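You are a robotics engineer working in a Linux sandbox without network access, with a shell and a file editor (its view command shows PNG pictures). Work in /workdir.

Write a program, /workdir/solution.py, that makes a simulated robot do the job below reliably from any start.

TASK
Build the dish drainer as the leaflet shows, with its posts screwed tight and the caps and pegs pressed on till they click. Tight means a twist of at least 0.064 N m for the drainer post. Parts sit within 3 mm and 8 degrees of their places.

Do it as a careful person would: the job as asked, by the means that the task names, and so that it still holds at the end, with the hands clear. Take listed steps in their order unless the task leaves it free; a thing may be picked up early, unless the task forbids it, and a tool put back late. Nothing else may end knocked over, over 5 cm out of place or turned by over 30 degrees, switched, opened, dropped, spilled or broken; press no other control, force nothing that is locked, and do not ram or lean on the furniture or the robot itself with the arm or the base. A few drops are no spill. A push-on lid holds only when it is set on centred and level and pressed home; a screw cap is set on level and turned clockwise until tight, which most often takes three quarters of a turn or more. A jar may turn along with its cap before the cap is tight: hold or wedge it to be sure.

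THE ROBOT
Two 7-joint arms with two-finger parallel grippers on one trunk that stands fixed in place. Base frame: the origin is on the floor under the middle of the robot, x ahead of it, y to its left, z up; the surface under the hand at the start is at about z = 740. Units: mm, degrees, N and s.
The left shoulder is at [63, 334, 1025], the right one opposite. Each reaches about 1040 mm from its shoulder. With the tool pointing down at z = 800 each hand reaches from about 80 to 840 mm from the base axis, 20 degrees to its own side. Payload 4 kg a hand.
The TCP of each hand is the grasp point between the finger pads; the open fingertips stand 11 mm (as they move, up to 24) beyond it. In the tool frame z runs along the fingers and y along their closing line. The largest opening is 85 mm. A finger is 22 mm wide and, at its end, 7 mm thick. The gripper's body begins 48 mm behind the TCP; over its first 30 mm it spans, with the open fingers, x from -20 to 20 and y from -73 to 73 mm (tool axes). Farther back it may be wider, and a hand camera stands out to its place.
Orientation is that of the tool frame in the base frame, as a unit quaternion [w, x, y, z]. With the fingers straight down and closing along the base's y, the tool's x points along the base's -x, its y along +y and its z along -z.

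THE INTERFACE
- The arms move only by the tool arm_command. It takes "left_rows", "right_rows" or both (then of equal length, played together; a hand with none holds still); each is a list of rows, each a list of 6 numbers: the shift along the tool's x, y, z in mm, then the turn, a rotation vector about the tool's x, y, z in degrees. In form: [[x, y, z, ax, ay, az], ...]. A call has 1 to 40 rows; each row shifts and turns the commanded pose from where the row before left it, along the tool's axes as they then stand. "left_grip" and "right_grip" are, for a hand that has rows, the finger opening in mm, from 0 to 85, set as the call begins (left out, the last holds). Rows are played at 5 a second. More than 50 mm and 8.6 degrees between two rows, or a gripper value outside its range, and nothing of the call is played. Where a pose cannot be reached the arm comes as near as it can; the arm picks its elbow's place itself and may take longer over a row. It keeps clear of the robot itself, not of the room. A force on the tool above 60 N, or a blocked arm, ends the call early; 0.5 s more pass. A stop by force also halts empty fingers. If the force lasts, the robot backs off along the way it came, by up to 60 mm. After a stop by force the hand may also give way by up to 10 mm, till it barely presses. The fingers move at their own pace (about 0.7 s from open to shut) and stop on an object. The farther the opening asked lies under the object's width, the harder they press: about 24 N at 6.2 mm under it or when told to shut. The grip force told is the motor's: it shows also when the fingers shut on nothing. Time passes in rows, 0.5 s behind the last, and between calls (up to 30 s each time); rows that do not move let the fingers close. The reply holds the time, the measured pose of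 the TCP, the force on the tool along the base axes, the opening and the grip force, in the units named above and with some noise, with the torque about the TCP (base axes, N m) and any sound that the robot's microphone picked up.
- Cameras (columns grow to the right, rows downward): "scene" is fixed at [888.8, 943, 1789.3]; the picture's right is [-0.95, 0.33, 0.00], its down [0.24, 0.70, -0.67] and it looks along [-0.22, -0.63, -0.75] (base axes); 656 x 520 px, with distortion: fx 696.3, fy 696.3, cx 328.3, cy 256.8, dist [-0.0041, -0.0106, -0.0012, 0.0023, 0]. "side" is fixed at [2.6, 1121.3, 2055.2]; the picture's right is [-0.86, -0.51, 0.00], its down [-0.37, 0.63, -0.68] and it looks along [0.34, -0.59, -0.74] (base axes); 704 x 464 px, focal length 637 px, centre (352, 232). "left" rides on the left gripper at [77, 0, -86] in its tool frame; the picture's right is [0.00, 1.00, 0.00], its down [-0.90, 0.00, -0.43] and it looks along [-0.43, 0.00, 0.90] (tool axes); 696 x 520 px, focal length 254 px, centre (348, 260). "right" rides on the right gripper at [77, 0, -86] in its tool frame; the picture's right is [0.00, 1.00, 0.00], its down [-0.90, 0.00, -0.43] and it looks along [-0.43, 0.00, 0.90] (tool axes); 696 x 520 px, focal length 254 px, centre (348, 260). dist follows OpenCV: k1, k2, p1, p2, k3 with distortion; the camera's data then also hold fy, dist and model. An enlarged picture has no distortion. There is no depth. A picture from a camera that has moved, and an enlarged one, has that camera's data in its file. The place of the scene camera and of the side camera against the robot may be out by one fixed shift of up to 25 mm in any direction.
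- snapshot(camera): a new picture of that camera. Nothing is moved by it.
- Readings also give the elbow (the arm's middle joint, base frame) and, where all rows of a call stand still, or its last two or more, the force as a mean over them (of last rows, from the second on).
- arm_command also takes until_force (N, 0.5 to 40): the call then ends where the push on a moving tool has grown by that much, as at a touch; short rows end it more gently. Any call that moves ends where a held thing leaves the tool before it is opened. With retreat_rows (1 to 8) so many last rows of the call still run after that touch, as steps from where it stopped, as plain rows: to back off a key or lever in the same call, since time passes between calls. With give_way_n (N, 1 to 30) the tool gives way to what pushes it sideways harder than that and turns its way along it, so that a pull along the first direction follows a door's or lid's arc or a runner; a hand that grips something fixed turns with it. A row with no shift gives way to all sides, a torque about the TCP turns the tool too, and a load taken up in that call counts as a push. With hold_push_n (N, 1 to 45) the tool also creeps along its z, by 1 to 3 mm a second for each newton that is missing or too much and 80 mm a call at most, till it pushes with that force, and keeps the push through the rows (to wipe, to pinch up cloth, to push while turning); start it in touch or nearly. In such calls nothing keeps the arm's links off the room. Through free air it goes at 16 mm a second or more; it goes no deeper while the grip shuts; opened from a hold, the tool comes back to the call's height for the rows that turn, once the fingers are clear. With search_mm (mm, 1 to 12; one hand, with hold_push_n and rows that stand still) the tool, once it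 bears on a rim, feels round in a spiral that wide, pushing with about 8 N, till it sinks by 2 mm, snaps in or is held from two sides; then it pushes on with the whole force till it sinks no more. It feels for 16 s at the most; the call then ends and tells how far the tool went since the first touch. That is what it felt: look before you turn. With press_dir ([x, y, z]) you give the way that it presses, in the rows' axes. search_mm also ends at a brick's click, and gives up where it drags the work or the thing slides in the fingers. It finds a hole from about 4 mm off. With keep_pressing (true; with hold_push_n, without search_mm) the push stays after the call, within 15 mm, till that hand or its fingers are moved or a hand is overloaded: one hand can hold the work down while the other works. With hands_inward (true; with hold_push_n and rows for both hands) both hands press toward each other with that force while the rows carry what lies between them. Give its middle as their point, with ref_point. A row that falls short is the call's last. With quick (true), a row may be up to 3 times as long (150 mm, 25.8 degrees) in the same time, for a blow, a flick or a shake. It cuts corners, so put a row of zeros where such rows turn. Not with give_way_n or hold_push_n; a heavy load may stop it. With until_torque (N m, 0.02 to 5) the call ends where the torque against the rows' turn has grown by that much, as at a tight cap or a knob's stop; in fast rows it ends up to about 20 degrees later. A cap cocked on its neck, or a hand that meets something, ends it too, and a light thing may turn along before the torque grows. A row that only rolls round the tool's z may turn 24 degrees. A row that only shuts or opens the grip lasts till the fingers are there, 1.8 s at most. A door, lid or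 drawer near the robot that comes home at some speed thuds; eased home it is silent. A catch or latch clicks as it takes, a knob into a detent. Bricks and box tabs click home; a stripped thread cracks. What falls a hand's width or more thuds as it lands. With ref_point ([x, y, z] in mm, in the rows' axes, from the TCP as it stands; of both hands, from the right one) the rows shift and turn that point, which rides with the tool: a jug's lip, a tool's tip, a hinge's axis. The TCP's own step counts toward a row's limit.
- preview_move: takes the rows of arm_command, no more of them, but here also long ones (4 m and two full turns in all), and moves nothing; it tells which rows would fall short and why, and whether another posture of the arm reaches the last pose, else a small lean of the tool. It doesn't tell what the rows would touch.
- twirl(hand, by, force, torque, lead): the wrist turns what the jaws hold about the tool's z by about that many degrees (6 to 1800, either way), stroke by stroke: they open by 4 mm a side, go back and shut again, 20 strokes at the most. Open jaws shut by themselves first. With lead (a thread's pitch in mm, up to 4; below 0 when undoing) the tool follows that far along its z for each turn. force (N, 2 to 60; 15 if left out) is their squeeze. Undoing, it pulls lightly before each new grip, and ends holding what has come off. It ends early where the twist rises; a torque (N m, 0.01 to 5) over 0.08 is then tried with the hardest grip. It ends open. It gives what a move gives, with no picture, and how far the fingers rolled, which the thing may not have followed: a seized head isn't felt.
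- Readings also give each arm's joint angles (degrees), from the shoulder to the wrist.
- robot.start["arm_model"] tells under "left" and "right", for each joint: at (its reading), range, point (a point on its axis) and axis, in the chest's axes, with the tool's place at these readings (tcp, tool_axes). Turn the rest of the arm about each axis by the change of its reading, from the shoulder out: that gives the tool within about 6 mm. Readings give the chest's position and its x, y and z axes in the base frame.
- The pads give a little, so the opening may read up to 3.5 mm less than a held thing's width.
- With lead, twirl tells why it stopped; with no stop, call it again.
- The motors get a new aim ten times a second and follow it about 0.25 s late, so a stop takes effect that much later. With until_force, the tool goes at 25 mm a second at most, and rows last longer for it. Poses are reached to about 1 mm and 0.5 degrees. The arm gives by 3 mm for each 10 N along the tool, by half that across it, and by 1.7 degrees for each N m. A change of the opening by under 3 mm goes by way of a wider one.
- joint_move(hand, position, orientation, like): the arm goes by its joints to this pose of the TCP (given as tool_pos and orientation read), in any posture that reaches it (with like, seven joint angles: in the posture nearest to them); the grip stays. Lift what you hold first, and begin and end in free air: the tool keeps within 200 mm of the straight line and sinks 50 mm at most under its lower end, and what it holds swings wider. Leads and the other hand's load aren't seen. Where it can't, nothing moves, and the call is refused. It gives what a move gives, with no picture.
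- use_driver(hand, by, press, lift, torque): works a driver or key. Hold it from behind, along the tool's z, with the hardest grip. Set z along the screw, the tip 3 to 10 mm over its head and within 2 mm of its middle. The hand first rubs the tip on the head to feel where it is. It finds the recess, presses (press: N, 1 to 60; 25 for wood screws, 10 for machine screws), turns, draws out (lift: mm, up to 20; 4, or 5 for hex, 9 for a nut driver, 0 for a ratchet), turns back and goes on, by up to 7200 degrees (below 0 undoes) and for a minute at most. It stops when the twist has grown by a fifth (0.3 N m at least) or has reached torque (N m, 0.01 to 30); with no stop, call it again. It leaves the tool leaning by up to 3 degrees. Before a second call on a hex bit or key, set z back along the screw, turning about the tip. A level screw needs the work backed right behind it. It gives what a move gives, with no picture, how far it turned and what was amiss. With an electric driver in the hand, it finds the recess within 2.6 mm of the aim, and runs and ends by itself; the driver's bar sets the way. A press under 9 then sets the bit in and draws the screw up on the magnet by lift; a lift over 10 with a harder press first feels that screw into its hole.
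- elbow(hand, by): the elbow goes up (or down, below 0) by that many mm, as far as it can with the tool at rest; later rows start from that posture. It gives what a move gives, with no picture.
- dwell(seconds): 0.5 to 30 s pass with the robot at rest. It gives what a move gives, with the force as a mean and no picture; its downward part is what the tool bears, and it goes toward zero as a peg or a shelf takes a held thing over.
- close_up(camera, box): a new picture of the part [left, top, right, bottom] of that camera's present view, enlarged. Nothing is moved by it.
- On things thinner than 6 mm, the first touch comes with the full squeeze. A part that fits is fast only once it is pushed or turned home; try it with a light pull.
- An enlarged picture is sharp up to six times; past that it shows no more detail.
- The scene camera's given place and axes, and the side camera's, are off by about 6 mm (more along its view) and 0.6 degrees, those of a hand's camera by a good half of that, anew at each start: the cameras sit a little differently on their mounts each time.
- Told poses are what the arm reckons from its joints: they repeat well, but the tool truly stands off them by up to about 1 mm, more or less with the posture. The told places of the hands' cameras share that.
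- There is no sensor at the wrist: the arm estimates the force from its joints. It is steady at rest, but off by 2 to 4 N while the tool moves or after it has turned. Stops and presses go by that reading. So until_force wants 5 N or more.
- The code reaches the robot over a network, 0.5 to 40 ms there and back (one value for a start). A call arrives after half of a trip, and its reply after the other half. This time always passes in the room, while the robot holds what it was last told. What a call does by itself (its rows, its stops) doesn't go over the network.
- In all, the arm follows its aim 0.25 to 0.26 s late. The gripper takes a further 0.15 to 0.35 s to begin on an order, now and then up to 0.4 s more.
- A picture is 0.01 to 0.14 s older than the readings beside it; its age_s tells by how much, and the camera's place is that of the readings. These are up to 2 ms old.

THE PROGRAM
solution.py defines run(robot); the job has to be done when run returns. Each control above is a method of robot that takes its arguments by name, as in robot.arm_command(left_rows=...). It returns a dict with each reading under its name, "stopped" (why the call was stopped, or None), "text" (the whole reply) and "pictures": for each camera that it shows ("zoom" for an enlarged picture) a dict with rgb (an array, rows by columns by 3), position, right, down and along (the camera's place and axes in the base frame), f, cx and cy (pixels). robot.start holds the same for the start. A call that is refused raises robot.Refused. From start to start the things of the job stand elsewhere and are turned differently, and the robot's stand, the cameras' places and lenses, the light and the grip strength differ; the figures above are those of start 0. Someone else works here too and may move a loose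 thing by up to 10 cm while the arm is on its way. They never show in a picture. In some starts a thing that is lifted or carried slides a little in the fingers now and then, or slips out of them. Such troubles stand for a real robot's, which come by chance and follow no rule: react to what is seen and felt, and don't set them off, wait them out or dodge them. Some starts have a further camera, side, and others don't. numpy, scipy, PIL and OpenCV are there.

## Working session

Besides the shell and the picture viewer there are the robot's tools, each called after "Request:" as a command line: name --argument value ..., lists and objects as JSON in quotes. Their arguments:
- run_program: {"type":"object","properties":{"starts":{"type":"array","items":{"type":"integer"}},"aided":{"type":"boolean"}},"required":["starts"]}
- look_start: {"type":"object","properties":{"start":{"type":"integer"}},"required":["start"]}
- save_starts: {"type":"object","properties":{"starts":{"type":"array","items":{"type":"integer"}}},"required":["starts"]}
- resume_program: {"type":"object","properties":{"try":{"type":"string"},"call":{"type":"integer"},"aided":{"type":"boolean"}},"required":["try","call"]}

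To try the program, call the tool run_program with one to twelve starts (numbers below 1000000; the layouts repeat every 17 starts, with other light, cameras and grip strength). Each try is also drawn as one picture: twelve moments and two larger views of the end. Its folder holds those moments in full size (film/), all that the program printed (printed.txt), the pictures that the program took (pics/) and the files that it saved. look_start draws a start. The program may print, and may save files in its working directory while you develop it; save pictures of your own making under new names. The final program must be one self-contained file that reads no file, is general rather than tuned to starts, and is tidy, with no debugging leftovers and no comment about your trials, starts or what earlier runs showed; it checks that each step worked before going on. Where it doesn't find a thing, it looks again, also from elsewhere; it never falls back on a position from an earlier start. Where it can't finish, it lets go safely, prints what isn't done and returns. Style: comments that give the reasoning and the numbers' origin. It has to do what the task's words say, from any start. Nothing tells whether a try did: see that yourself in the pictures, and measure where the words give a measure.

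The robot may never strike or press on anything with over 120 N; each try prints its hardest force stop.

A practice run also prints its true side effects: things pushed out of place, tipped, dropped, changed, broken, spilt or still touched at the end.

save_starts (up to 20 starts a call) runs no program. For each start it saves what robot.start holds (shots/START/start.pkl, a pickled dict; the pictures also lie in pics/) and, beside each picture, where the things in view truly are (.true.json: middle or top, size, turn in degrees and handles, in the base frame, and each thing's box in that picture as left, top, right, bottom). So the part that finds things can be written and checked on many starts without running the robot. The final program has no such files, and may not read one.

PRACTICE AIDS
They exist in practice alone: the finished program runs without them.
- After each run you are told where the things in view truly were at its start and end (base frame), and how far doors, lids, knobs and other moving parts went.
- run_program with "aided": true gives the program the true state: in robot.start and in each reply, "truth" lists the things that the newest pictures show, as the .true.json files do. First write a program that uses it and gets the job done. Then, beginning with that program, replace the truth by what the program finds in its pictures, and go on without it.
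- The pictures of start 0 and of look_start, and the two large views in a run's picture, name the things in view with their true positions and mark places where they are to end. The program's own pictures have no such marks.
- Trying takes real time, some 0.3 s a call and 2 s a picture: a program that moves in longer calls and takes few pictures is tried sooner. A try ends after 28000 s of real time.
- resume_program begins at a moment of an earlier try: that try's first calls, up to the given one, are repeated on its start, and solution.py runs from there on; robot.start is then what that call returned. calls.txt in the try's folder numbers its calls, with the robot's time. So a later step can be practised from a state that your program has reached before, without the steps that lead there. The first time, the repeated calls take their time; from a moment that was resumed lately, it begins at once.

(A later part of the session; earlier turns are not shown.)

```bash
cd /workdir && ls && wc -l src/* && cat src/a_shapes.py src/b_vision.py
```

```text
build.sh
dev
mk.sh
pics
runs
shots
solution.py
src
start0
tmp
  228 src/a_shapes.py
  343 src/b_vision.py
  334 src/c_plan.py
  139 src/d_arms.py
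  308 src/e_bench.py
  310 src/f_job.py
 1662 total
"""Builds the dish drainer in the leaflet's order: hoops, posts, shelf, caps, pegs, cup.

Every part has a small model of convex pieces. The models are fitted to the edges in the
hand cameras' pictures and drawn into a height map, against which grasps and paths are
checked. Each part is looked at again before the grasp, in the hand, and on its place.
Units are mm, degrees, N and s; a pose is a 4 x 4 matrix in the robot's base frame.
"""
import functools
import itertools
from collections import namedtuple

import cv2
import numpy as np
from scipy.optimize import least_squares
from scipy.spatial import ConvexHull
from scipy.spatial.distance import cdist
from scipy.spatial.transform import Rotation, Slerp

UP = np.array([0.0, 0.0, 1.0])
HANDS = ("left", "right")
TABLE = 740.0


# ---------------------------------------------------------------------------- poses

def pose(shift=(0, 0, 0), turn=(0, 0, 0)):
    """The pose (or stack of poses) of a shift and a rotation vector."""
    shift, turn = np.broadcast_arrays(np.asarray(shift, float), np.asarray(turn, float))
    result = np.zeros(shift.shape[:-1] + (4, 4))
    matrices = Rotation.from_rotvec(np.radians(turn).reshape(-1, 3)).as_matrix()
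    result[..., :3, :3] = matrices.reshape(shift.shape + (3,))
    result[..., :3, 3] = shift
    result[..., 3, 3] = 1
    return result


def spin(degrees):
    return pose(turn=np.multiply.outer(degrees, UP))


def raised(T, height):
    return pose(np.multiply.outer(height, UP)) @ T


def inverse(T):
    return np.linalg.inv(T)


def moved(T, points):
    """Points (n x 3) carried by a pose, or by each of a stack of poses."""
    return np.asarray(points, float) @ np.swapaxes(T[..., :3, :3], -1, -2) + T[..., None, :3, 3]


def turn_of(T):
    return Rotation.from_matrix(T[..., :3, :3]).as_rotvec(degrees=True)


def lean_of(T):
    """The angle between a pose's z axis and the vertical."""
    return np.degrees(np.arccos(np.clip(T[..., 2, 2], -1, 1)))


def yaw_of(T):
    return np.degrees(np.arctan2(T[..., 1, 0], T[..., 0, 0]))


def levelled(T):
    return pose(T[:3, 3]) @ spin(yaw_of(T))


def norm(v):
    return np.linalg.norm(v, axis=-1)


def wrapped(degrees):
    return (degrees + 180) % 360 - 180


def apart(A, B):
    """The distance and the angle between two poses."""
    return norm(A[..., :3, 3] - B[..., :3, 3]), norm(turn_of(inverse(A) @ B))


def angle_between(a, b):
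    return np.degrees(np.arccos(np.clip((a * b).sum(-1) / (norm(a) * norm(b) + 1e-9), -1, 1)))


# ---------------------------------------------------------------------------- models

def block(x, y, z):
    return np.array(list(itertools.product(x, y, z)), float)


def turned(*profile):
    """A convex body of revolution about z, from (radius, height) pairs."""
    a = np.linspace(0, 2 * np.pi, 32, endpoint=False)
    return np.concatenate([np.c_[r * np.cos(a), r * np.sin(a), 0 * a + z] for r, z in profile])


def wire(path, radius):
    """The pieces of a round wire along a path in the xz plane."""
    pieces = []
    for (x0, z0), (x1, z1) in zip(path, path[1:]):
        along = pose((x0, 0, z0), (0, np.degrees(np.arctan2(x1 - x0, z1 - z0)), 0))
        pieces.append(moved(along, turned((radius, 0), (radius, np.hypot(x1 - x0, z1 - z0)))))
    return pieces


class Shape:
    """A kind of thing. Its origin is the middle of its underside, with z up as assembled.

    solids:  convex pieces that take up room
    marks:   (colour, convex piece) pairs whose outlines show in a picture
    screens: pieces that may hide the marks
    cores:   points that have the thing's colour from every side; gaps: points that lack it
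    rests:   (rotation vector, yaw period) of each way in which it can lie on a table
    """

    def __init__(self, name, colour, solids, cores=(), rests=(), marks=None, screens=(), gaps=()):
        self.name, self.colour, self.solids, self.screens = name, colour, solids, screens
        self.marks = [(colour, piece) for piece in solids] if marks is None else marks
        self.cores, self.gaps = np.reshape(cores, (-1, 3)), np.reshape(gaps, (-1, 3))
        self.vertices = np.concatenate(solids)
        self.middle = (self.vertices.min(0) + self.vertices.max(0)) / 2
        self.faces = [np.unique(ConvexHull(piece).equations.round(5), axis=0) for piece in solids]
        self.rests = [(self.set_down(pose(turn=turn), 0), period) for turn, period in rests]

    def set_down(self, T, support):
        return raised(T, support - moved(T, self.vertices)[:, 2].min())

    def centre(self, T):
        return moved(T, [self.middle])[..., 0, :]

    def pieces(self, T):
        return [moved(T, piece) for piece in self.solids]


def on_axis(*heights):
    return [(0, 0, z) for z in heights]


# All sizes below were measured in close-ups of the parts, from several sides.
HOLES = [(-138 + 31 * k, y, 27.3) for k in range(5) for y in (-45, 45)]
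STUDS = [(x, y, 26.5) for x in (138, 40) for y in (-88, 88)]
# The tray's edges are rounded; this is the piece that has the same outline.
TRAY = np.r_[block((-159.6, 159.6), (-109.6, 109.6), (3.3,)),
             block((-160.3, 160.3), (-110.3, 110.3), (18.5,))]
HOLE_MARKS = [("dark", turned((3, 0)) + hole) for hole in HOLES]
BASE = Shape(
    "base", "dark",
    [block((-160, 160), (-110, 110), (0, 12))]
    + [block((-160, 160), (105 * s, 110 * s), (0, 20)) for s in (-1, 1)]
    + [block((155 * s, 160 * s), (-110, 110), (0, 20)) for s in (-1, 1)]
    + [block((-151, 0), (37 * s, 53 * s), (0, 27.3)) for s in (-1, 1)]
    + [turned((9.5, 0), (9.5, 17), (3, 26.5)) + (x, y, 0) for x, y, _ in STUDS],
    HOLES, [((0, 0, 0), 360)], HOLE_MARKS + [("plain", TRAY)],
    gaps=[(x + 12, y, z) for x, y, z in HOLES] + [(x, 0.75 * y, z) for x, y, z in HOLES[::3]])

HOOP_HALF = [(45, 0), (45, 15), (45, 64), (42.7, 71.2), (38, 76), (30.5, 78.5)]
HOOP_WIRE = wire(HOOP_HALF + [(-x, z) for x, z in HOOP_HALF[::-1]], 2.85)
# The lowest 15 mm of the legs are mostly hidden in a rail, so they are no marks.
HOOP = Shape(
    "hoop", "dark", HOOP_WIRE,
    [(x, 0, 78.5) for x in (0, -15, 15, -30, 30)]
    + [(x, 0, z) for x in (-45, 45) for z in (25, 43, 61)],
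    [((0, 0, 0), 180), ((90, 0, 0), 360)], [("dark", piece) for piece in HOOP_WIRE[1:-1]])

POST_PIN = turned((4, 110), (4, 126), (2.5, 128))
POST_BODY = turned((7, 0), (7, 110))
POST = Shape("post", "dark", [POST_BODY, POST_PIN], on_axis(60, 10, 35, 85, 105),
             [((0, 0, 0), 0), ((0, 90, 0), 360)], [("dark", POST_BODY)], [POST_PIN])

CAP = Shape("cap", "pink", [turned((9, 0), (9.8, 4), (9.8, 13.2), (8.5, 18.2), (4.8, 21.8))],
            on_axis(10, 4, 16) + [(5, 0, 10), (-5, 0, 10), (0, 5, 10), (0, -5, 10)],
            [((0, 0, 0), 0), ((0, 90, 0), 360)])

PEG = Shape("peg", "dark",
            [turned((9.4, 0), (9.4, 12), (6, 16)), turned((6.1, 16), (6.1, 65.2), (4.5, 70.7))],
            on_axis(35, 6, 20, 50, 62), [((0, 0, 0), 0), ((0, 87, 0), 360)])

CUP = Shape("cup", "pink", [turned((23, 0), (27, 61)), turned((30, 61), (30, 65)),
                            turned((27.2, 65), (27.2, 86))],
            on_axis(43, 8, 78) + [(x, y, 43) for x in (-14, 14) for y in (-14, 14)],
            [((0, 0, 0), 0), ((0, 85, 0), 360), ((180, 0, 0), 0)])

SLOTS = [block((x - 1.83, x + 1.83), (y - 14.85, y + 14.85), (4,))
         for x in (-39.5, 39.5, -48.5, 48.5) for y in (-17.55, 17.55, -52.55, 52.55)]
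LIPS = [block((61 * s, 64 * s), (-67, 67), (4, 22)) for s in (-1, 1)]
PLATE = block((-64, 64), (-103, 103), (0, 4))
SHELF = Shape("shelf", "dark",
              [PLATE] + LIPS + [turned((4, 4), (4, 14)) + (0, y, 0) for y in (-63, 63)],
              [slot.mean(0) + (0, y, 0) for slot in SLOTS for y in (-9, 9)],
              [((0, 0, 0), 180)], [("dark", slot) for slot in SLOTS], LIPS,
              [(x, y, 4) for x in (-33, 33) for y in (-50, -35, 35, 50)]
              + [(x, y, 4) for x in (-42, 42) for y in (-75, 75)])

# An A3 sheet that leans back on its stand and faces the robot, to within 30 degrees.
LEAN = pose(turn=(0, 30, 0))
LEAFLET = Shape(
    "leaflet", "plain", [moved(LEAN, block((0, 2), (-210, 210), (0, 297)))],
    moved(LEAN, [(0, y, z) for z in (12, 70, 140) for y in (0, -100, 100, -198, 198)]),
    [((0, 0, -30), 60)],
    gaps=np.r_[moved(LEAN, [(0, y, z) for z in (12, 70, 140) for y in (-222, 222)]),
               [(-10, y, 0) for y in range(-200, 201, 50)]])


def finger_reach(opening):
    """How far the fingertips stand beyond the TCP: they swing on links 57 mm long."""
    return 24 - 0.95 * (57 - np.sqrt(57 ** 2 - (opening / 2 - 5) ** 2))


def gripper_pieces(opening):
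    """The fingers, and the rest of the hand, as convex pieces in the tool frame."""
    tip, pad = finger_reach(opening), opening / 2
    fingers, body = [], []
    for s in (-1, 1):
        fingers += [block((-11, 11), (s * pad, s * (pad + 7)), (tip - 6.5, tip)),
                    block((-11, 11), (s * pad, s * (pad + 13.5)), (tip - 38, tip - 6.5))]
        knuckle = block((-14, 14), (s * (pad + 4), s * (pad + 31)), (tip - 46,))
        body += [np.r_[block((-11, 11), (s * pad, s * (pad + 15)), (tip - 28,)), knuckle],
                 np.r_[knuckle, block((-20, 20), (s * 10, s * 73), (-80, -68))]]
    body += [block((-20, 20), (-42, 42), (-102, -52)),
             block((-56, -34), (-25, 25), (-124, -86)),
             turned((44, -100), (48, -330))]
    return fingers, body


CAMERA_PIECES = [block((40, 100), (-16, 16), (-120, -83)), block((36, 80), (-48, 48), (-175, -138))]


# ---------------------------------------------------------------------------- pictures

# The hand camera in the tool frame, as the robot's description gives it.
CAMERA = pose((76.9, 0, -86), (0, -25.5, 0)) @ spin(90)
FOCAL, PICTURE = 254.2, np.array([696, 520])
COLOURS = ("dark", "pink", "plain")
# The least step across an edge that counts, as a share of the brightness there.
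LEAST_STEP = np.array([0.14, 0.22, 0.04])

# A grid on the table, wider than both arms reach.
CELL, CORNER, GRID = 2.0, np.array([60.0, -860.0]), (560, 860)


def cell_of(points):
    index = np.rint((np.asarray(points)[..., :2] - CORNER) / CELL).astype(int)
    return np.clip(index[..., 0], 0, GRID[0] - 1), np.clip(index[..., 1], 0, GRID[1] - 1)


class View:
    """One picture of a hand camera. `lens` holds that camera's mounting error and white."""

    def __init__(self, picture, lens, told, opening):
        self.lens, self.told = lens, told
        self.focal = picture["f"]
        self.centre = np.array([picture["cx"], picture["cy"]]) - 0.5
        self.rgb = picture["rgb"]
        self.size = np.array(self.rgb.shape[1::-1])
        self.smooth = np.dstack(self.layers()[:2])
        self.hand_pieces = [moved(told @ inverse(CAMERA), piece)
                            for piece in sum(gripper_pieces(opening), [])[:-2]]

    @property
    def fingers(self):
        return self.cover(self.hand_pieces, 1 + self.focal / 100)

    @property
    def eye(self):
        return self.told @ self.lens.error

    def project(self, points, eye=None):
        eye = self.eye if eye is None else eye
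        local = (points - eye[:3, 3]) @ eye[:3, :3]
        return self.centre + self.focal * local[..., :2] / np.maximum(local[..., 2:], 5)

    def scale(self, points):
        """Pixels per mm at these points."""
        return self.focal / np.maximum((points - self.eye[:3, 3]) @ self.eye[:3, 2], 5)

    def cover(self, pieces, margin=0):
        """A mask of what these pieces cover in the picture."""
        mask = np.zeros(self.rgb.shape[:2], np.uint8)
        for piece in pieces:
            uv = np.clip(self.project(piece), -20000, 20000)
            if (uv.max(0) > 0).all() and (uv.min(0) < self.size).all():
                cv2.fillConvexPoly(mask, cv2.convexHull(np.rint(uv * 8).astype(np.int32)), 1, shift=3)
        return cv2.dilate(mask, np.ones((2 * int(margin) + 1,) * 2)) if margin >= 1 else mask

    def layers(self):
        """Brightness, and red less green, both smoothed against the grain."""
        rgb = cv2.GaussianBlur(self.rgb.astype(np.float32) / self.lens.white, (0, 0), 0.8)
        return rgb.mean(2), rgb[..., 0] - rgb[..., 1], rgb[..., 0] - rgb[..., 2]

    def sample(self, uv):
        """Brightness and redness at these pixels (rows x columns x 2)."""
        values = cv2.remap(self.smooth, uv.astype(np.float32), None, cv2.INTER_LINEAR,
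                           borderMode=cv2.BORDER_REPLICATE)
        return values[..., 0], values[..., 1]

    def share(self, colour):
        """How surely each pixel has this colour, from 0 to 1."""
        light, red, warm = self.layers()
        if colour == "dark":
            # Darker than its surroundings within about 25 mm, so that shade does not count.
            width = 2 * int(self.focal / 25) + 1
            around = cv2.morphologyEx(light, cv2.MORPH_CLOSE, np.ones((width, width)))
            neutral = (red < 0.5 * light + 5) & (red > -0.25 * (light + 7))
            value = np.where(neutral, (0.82 - (light + 3) / (around + 3)) / 0.25, 0)
        elif colour == "pink":
            value = (red / (light + 7) - 0.45) / 0.3
        elif colour == "table":
            value = (-red / (light + 7) - 0.06) / 0.06
        elif colour == "board":
            value = np.where(red < 0.45 * light, (warm / (light + 7) - 0.28) / 0.1, 0)
        else:
            value = 1 - self.share("table") - self.share("board")
        return np.clip(value, 0, 1).astype(np.float32)

    def from_above(self, image, height):
        """The image thrown onto the level plane at this height, on the table's grid."""
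        eye = self.eye
        steps = np.c_[(0, CELL, 0), (CELL, 0, 0), np.r_[CORNER, height] - eye[:3, 3]]
        lens = np.array([[self.focal, 0, self.centre[0]], [0, self.focal, self.centre[1]], UP])
        plane = cv2.warpPerspective(image, lens @ eye[:3, :3].T @ steps, GRID[::-1],
                                    flags=cv2.INTER_LINEAR | cv2.WARP_INVERSE_MAP)
        depth = eye[:3, 2] @ steps
        ahead = np.add.outer(np.arange(GRID[0]) * depth[1], np.arange(GRID[1]) * depth[0])
        return plane * (np.abs(ahead + depth[2] - 400) < 380)


class Evidence:
    """How well several views agree that a point in space has a colour."""

    def __init__(self, views, colour, known=()):
        self.images = []
        for view in views:
            valid = 1 - np.maximum(view.fingers, view.cover(known, 1)).astype(np.float32)
            self.images.append((view, view.share(colour) * valid, valid))
        self.planes = {}

    def at(self, height):
        height = 2 * round(height / 2)
        if height not in self.planes:
            hits = sum(view.from_above(image, height) for view, image, _ in self.images)
            looks = sum(view.from_above(valid, height) for view, _, valid in self.images)
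            self.planes[height] = hits / (looks + 0.2)
        return self.planes[height]


# ---------------------------------------------------------------------------- fitting

Outline = namedtuple("Outline", "points normals colours")
Fit = namedtuple("Fit", "pose agreement count")


def merit(found):
    """Good agreement over few points may be chance, so the count weighs in."""
    return found.agreement * np.sqrt(found.count)


def outline(shape, T, view, known=()):
    """Points of the model that lie on its visible outline, with outward normals in the picture."""
    points, normals, colours = [], [], []
    for colour, piece in shape.marks:
        uv = view.project(moved(T, piece))
        order = cv2.convexHull(uv.astype(np.float32), returnPoints=False)[:, 0]
        order = np.r_[order, order[0]]
        sides = np.diff(uv[order], axis=0)
        run = np.r_[0, np.cumsum(norm(sides))]
        count = int(np.clip(run[-1] / (2 + view.focal / 130), 6, 200))
        at = (np.arange(count) + 0.5) * run[-1] / count
        side = sides[np.clip(np.searchsorted(run, at) - 1, 0, len(sides) - 1)]
        points.append(np.stack([np.interp(at, run, piece[order, k]) for k in range(3)], 1))
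        normals.append(side[:, ::-1] * (1, -1) / (norm(side)[:, None] + 1e-9))
        colours.append(np.full(count, COLOURS.index(colour)))
    points, normals, colours = map(np.concatenate, (points, normals, colours))
    own = [piece for colour, piece in shape.marks if colour != "plain"] + list(shape.screens)
    hidden = view.cover([moved(T, piece) for piece in own])
    if shape.colour != "pink":
        # Black on black shows no edge, or the wrong one.
        hidden |= view.fingers | view.cover(known, 1 + view.focal / 400)
    beside = np.rint(view.project(moved(T, points)) + 2 * normals).astype(int)
    good = ((beside > 3) & (beside < view.size - 4)).all(1)
    good[good] = hidden[beside[good, 1], beside[good, 0]] == 0
    return Outline(points[good], normals[good], colours[good])


def edge_strength(view, line, inside, outside):
    """The step from the outside to the inside, in units of the least step that counts."""
    (light_in, red_in), (light_out, red_out) = view.sample(inside), view.sample(outside)
    colours = line.colours[:, None]
    step = np.where(colours == 0, light_out - light_in, red_in - red_out)
    return step, step / (np.maximum(light_in, light_out) + 10) / LEAST_STEP[colours]


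def find_edges(view, line, T, reach):
    """For each outline point the sharpest fitting edge within reach, and whether there is one."""
    world = moved(T, line.points)
    span = np.clip(reach * np.median(view.scale(world)), 2, 30)
    offsets = np.linspace(-span, span, 25)
    normals = line.normals[:, None]
    uv = view.project(world)[:, None] + offsets[:, None] * normals
    half = max(1.3, span / 12)
    step, strength = edge_strength(view, line, uv - half * normals, uv + half * normals)
    rows = np.arange(len(uv))
    best = (step * (1 - 0.4 * (offsets / span) ** 2))[:, 1:-1].argmax(1) + 1
    before, peak, after = step[rows, best - 1], step[rows, best], step[rows, best + 1]
    fine = np.clip(0.5 * (before - after) / np.minimum(before - 2 * peak + after, -1e-6), -2, 2)
    edges = uv[rows, best] + (fine * span / 12)[:, None] * line.normals
    return edges, (strength[rows, best] > 1) & (np.abs(fine) < 2)


def fit(shape, guess, views, spread, axes=None, known=()):
    """The pose near `guess` at which the model's outlines lie on the pictures' edges.

    `spread` tells how far the guess may be off: three shifts and three turns about the
    thing's middle, along `axes` (the base's if left out).
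    """
    spread = np.array(spread, float)
    frame = pose(shape.centre(guess))
    if axes is not None:
        frame[:3, :3] = axes[:3, :3]
    local = inverse(frame) @ guess

    def at(change):
        return frame @ pose(change[..., :3], change[..., 3:]) @ local

    def outlines(change):
        lines = [(view, outline(shape, at(change), view, known)) for view in views]
        return [(view, line) for view, line in lines if len(line.points) > 3]

    # First a coarse draw from the spread, as edges alone would settle on a neighbour.
    change, draw = np.zeros(6), np.random.default_rng(0).normal(size=(700, 6))
    draw[0] = 0
    for share, band in ((1, 2.5), (0.4, 1.8), (0.15, 1.2)) if spread[:3].max() > 1 else ():
        trials = change + draw * spread * share
        poses, score, count = at(trials), 0, 1
        for view, line in outlines(change):
            line = Outline(*(column[::1 + len(line.points) // 70] for column in line))
            uv = view.project(moved(poses, line.points)).swapaxes(0, 1)
            across = max(1.5, band * view.scale(frame[:3, 3])) * line.normals[:, None]
            strength = edge_strength(view, line, uv - across, uv + across)[1]
            score, count = score + np.clip(strength, -1, 3).sum(0), count + len(uv)
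        change = trials[np.argmax(score / count - 0.01 * ((trials / spread) ** 2).sum(1))]

    # Then Gauss-Newton on the edges. A seventh unknown lets the outline swell or shrink.
    state, prior = np.r_[change, 0], np.r_[spread, 0.2] ** -2.0
    nudges = np.r_[np.zeros((1, 6)), np.eye(6) * 0.01]
    agreement = count = 0
    for reach in (3, 2, 1.2, 1.2):
        matched = [(view, line, *find_edges(view, line, at(state[:6]), reach))
                   for view, line in outlines(state[:6])]
        for _ in range(3):
            normal, pull, near = np.diag(prior), -prior * state, []
            for view, line, edges, found in matched:
                world = moved(at(state[:6] + nudges), line.points)
                scale = view.scale(world[0])
                miss = ((view.project(world) - edges) * line.normals).sum(2) / scale
                slope = np.c_[(miss[1:] - miss[0]).T / 0.01, np.ones(len(edges))]
                miss, noise = miss[0] + state[6], np.hypot(0.2, 0.4 / scale)
                # A view's points share its errors, so together they weigh as 30 at most.
                weight = found * min(1, 30 / (found.sum() + 1)) / noise ** 2
                weight = weight / (1 + (miss / (noise * reach)) ** 2)
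                normal, pull = normal + slope.T * weight @ slope, pull - slope.T @ (weight * miss)
                near.append(found / (1 + (miss / (0.5 + 0.9 / scale)) ** 4))
            state = state + np.linalg.solve(normal, pull)
        if near:
            agreement, count = np.concatenate(near).mean(), np.concatenate(near).sum()
    return Fit(at(state[:6]), agreement, count)


def candidates(shape, evidence, rests, supports, area, most):
    """The likeliest poses, by how many of the shape's cores have its colour."""
    found = []
    for (rest, period), support in itertools.product(rests, supports):
        cores = moved(raised(rest, support), np.r_[shape.cores, shape.gaps])
        anchor = cores[0] * (1, 1, 0)
        first = evidence.at(cores[0, 2]) * area
        rows, columns = np.nonzero(first > 0.45)
        keep = np.argsort(-first[rows, columns], kind="stable")[:6000]
        spots = CORNER + CELL * np.c_[rows[keep], columns[keep]]
        # Yaw steps that move the farthest core by 3 mm.
        steps = int(np.radians(period) * norm((cores - anchor)[:, :2]).max() / 3) + 1
        yaws = np.arange(steps) * period / steps
        offsets = moved(spin(yaws), cores - anchor)
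        score = sum(evidence.at(core[2])[cell_of(spots[:, None] + offsets[:, k, :2])]
                    * (1 if k < len(shape.cores) else -1)
                    for k, core in enumerate(cores)) / len(shape.cores)
        taken = []
        for k in np.argsort(-score.max(1)):
            if score[k].max() < 0.35 or len(taken) == most:
                break
            if all(norm(spots[k] - spot) > 12 for spot in taken):
                taken.append(spots[k])
                T = pose((*spots[k], support)) @ spin(yaws[score[k].argmax()]) @ pose(-anchor) @ rest
                found.append((score[k].max(), T))
    return [T for _, T in sorted(found, key=lambda entry: -entry[0])]


def find(shape, views, area, supports, known=(), wanted=1, rests=None):
    """Up to `wanted` things of this shape in the area, the surest first."""
    rests = shape.rests if rests is None else rests
    groups, spread = [views], (2, 2, 1.5, 1.5, 1.5, 3)
    if shape is SHELF:
        # It may lie aslant on other things; then the views disagree, and each proposes alone.
        groups, spread = [[view] for view in views], (2, 2, 5, 5, 5, 3)
        supports = [support + 6 for support in supports]
    fits = []
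    for group in groups:
        evidence = Evidence(group, shape.colour, known)
        for guess in candidates(shape, evidence, rests, supports, area, wanted + 2)[:3 * wanted + 2]:
            found = fit(shape, guess, group, spread, known=known)
            if len(group) < len(views) and found.agreement > 0.4:
                found = fit(shape, found.pose, views, spread, known=known)
            fits.append(found)
    result = []
    for new in sorted(fits, key=merit, reverse=True):
        if new.agreement > 0.4 and new.count > 12 and all(
                norm(shape.centre(new.pose) - shape.centre(old.pose)) > 15 for old in result):
            result.append(new)
    return result[:wanted]


class Lens:
    """What is learnt about one hand camera: how it sits on its mount, and its colour cast."""

    def __init__(self):
        self.error, self.white = np.eye(4), np.ones(3, np.float32)


def calibrate(sightings):
    """Fits the cameras' mounting errors and the base's pose to the rails' holes.

    `sightings` pairs each view with the base's pose as that view alone shows it.
    """
    holes = Shape("holes", "dark", [TRAY], marks=HOLE_MARKS)
    lenses = list(dict.fromkeys(view.lens for view, _ in sightings))
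    edges = []
    for view, T in sightings:
        line = outline(holes, T, view)
        uv, found = find_edges(view, line, T, 1.2)
        edges.append((view, line.points[found], line.normals[found], uv[found]))
    start = levelled(sightings[0][1])
    # The unknowns, each in units of its described error: the base (the table's height is known),
    # the holes' seeming size, each camera's mount, and the arm's own error at each view.
    sizes = np.r_[50, 50, 1, 10, 0.5, np.tile([4, 4, 4, 0.4, 0.4, 0.4], len(lenses)),
                  np.tile([0.5, 0.5, 0.5, 0.1, 0.1, 0.1], len(edges))]

    def unpack(x):
        x = x * sizes
        errors = pose(*x[5:].reshape(-1, 2, 3).swapaxes(0, 1))
        return pose((*start[:2, 3] + x[:2], TABLE + x[2])) @ spin(yaw_of(start) + x[3]), x[4], errors

    def misses(x):
        base, swell, errors = unpack(x)
        result = [x]
        for (view, points, normals, uv), slack in zip(edges, errors[len(lenses):]):
            world = moved(base, points)
            seen = view.project(world, view.told @ slack @ errors[lenses.index(view.lens)])
            result.append((((seen - uv) * normals).sum(1) + swell) / 0.6)
        return np.concatenate(result)

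    base, _, errors = unpack(least_squares(misses, np.zeros(len(sizes)), method="lm").x)
    for lens, error in zip(lenses, errors):
        lens.error = error
    # The tray is a neutral grey.
    for view, T in sightings:
        uv = view.project(moved(T, [(x, y, 10) for x in range(-130, -20, 10) for y in (-15, 0, 15)]))
        columns, rows = np.clip(uv, 0, view.size - 1).astype(int).T
        grey = np.median(view.rgb[rows, columns], 0)
        view.lens.white = np.clip(grey / grey.mean(), 0.85, 1.15).astype(np.float32)
    return base
```

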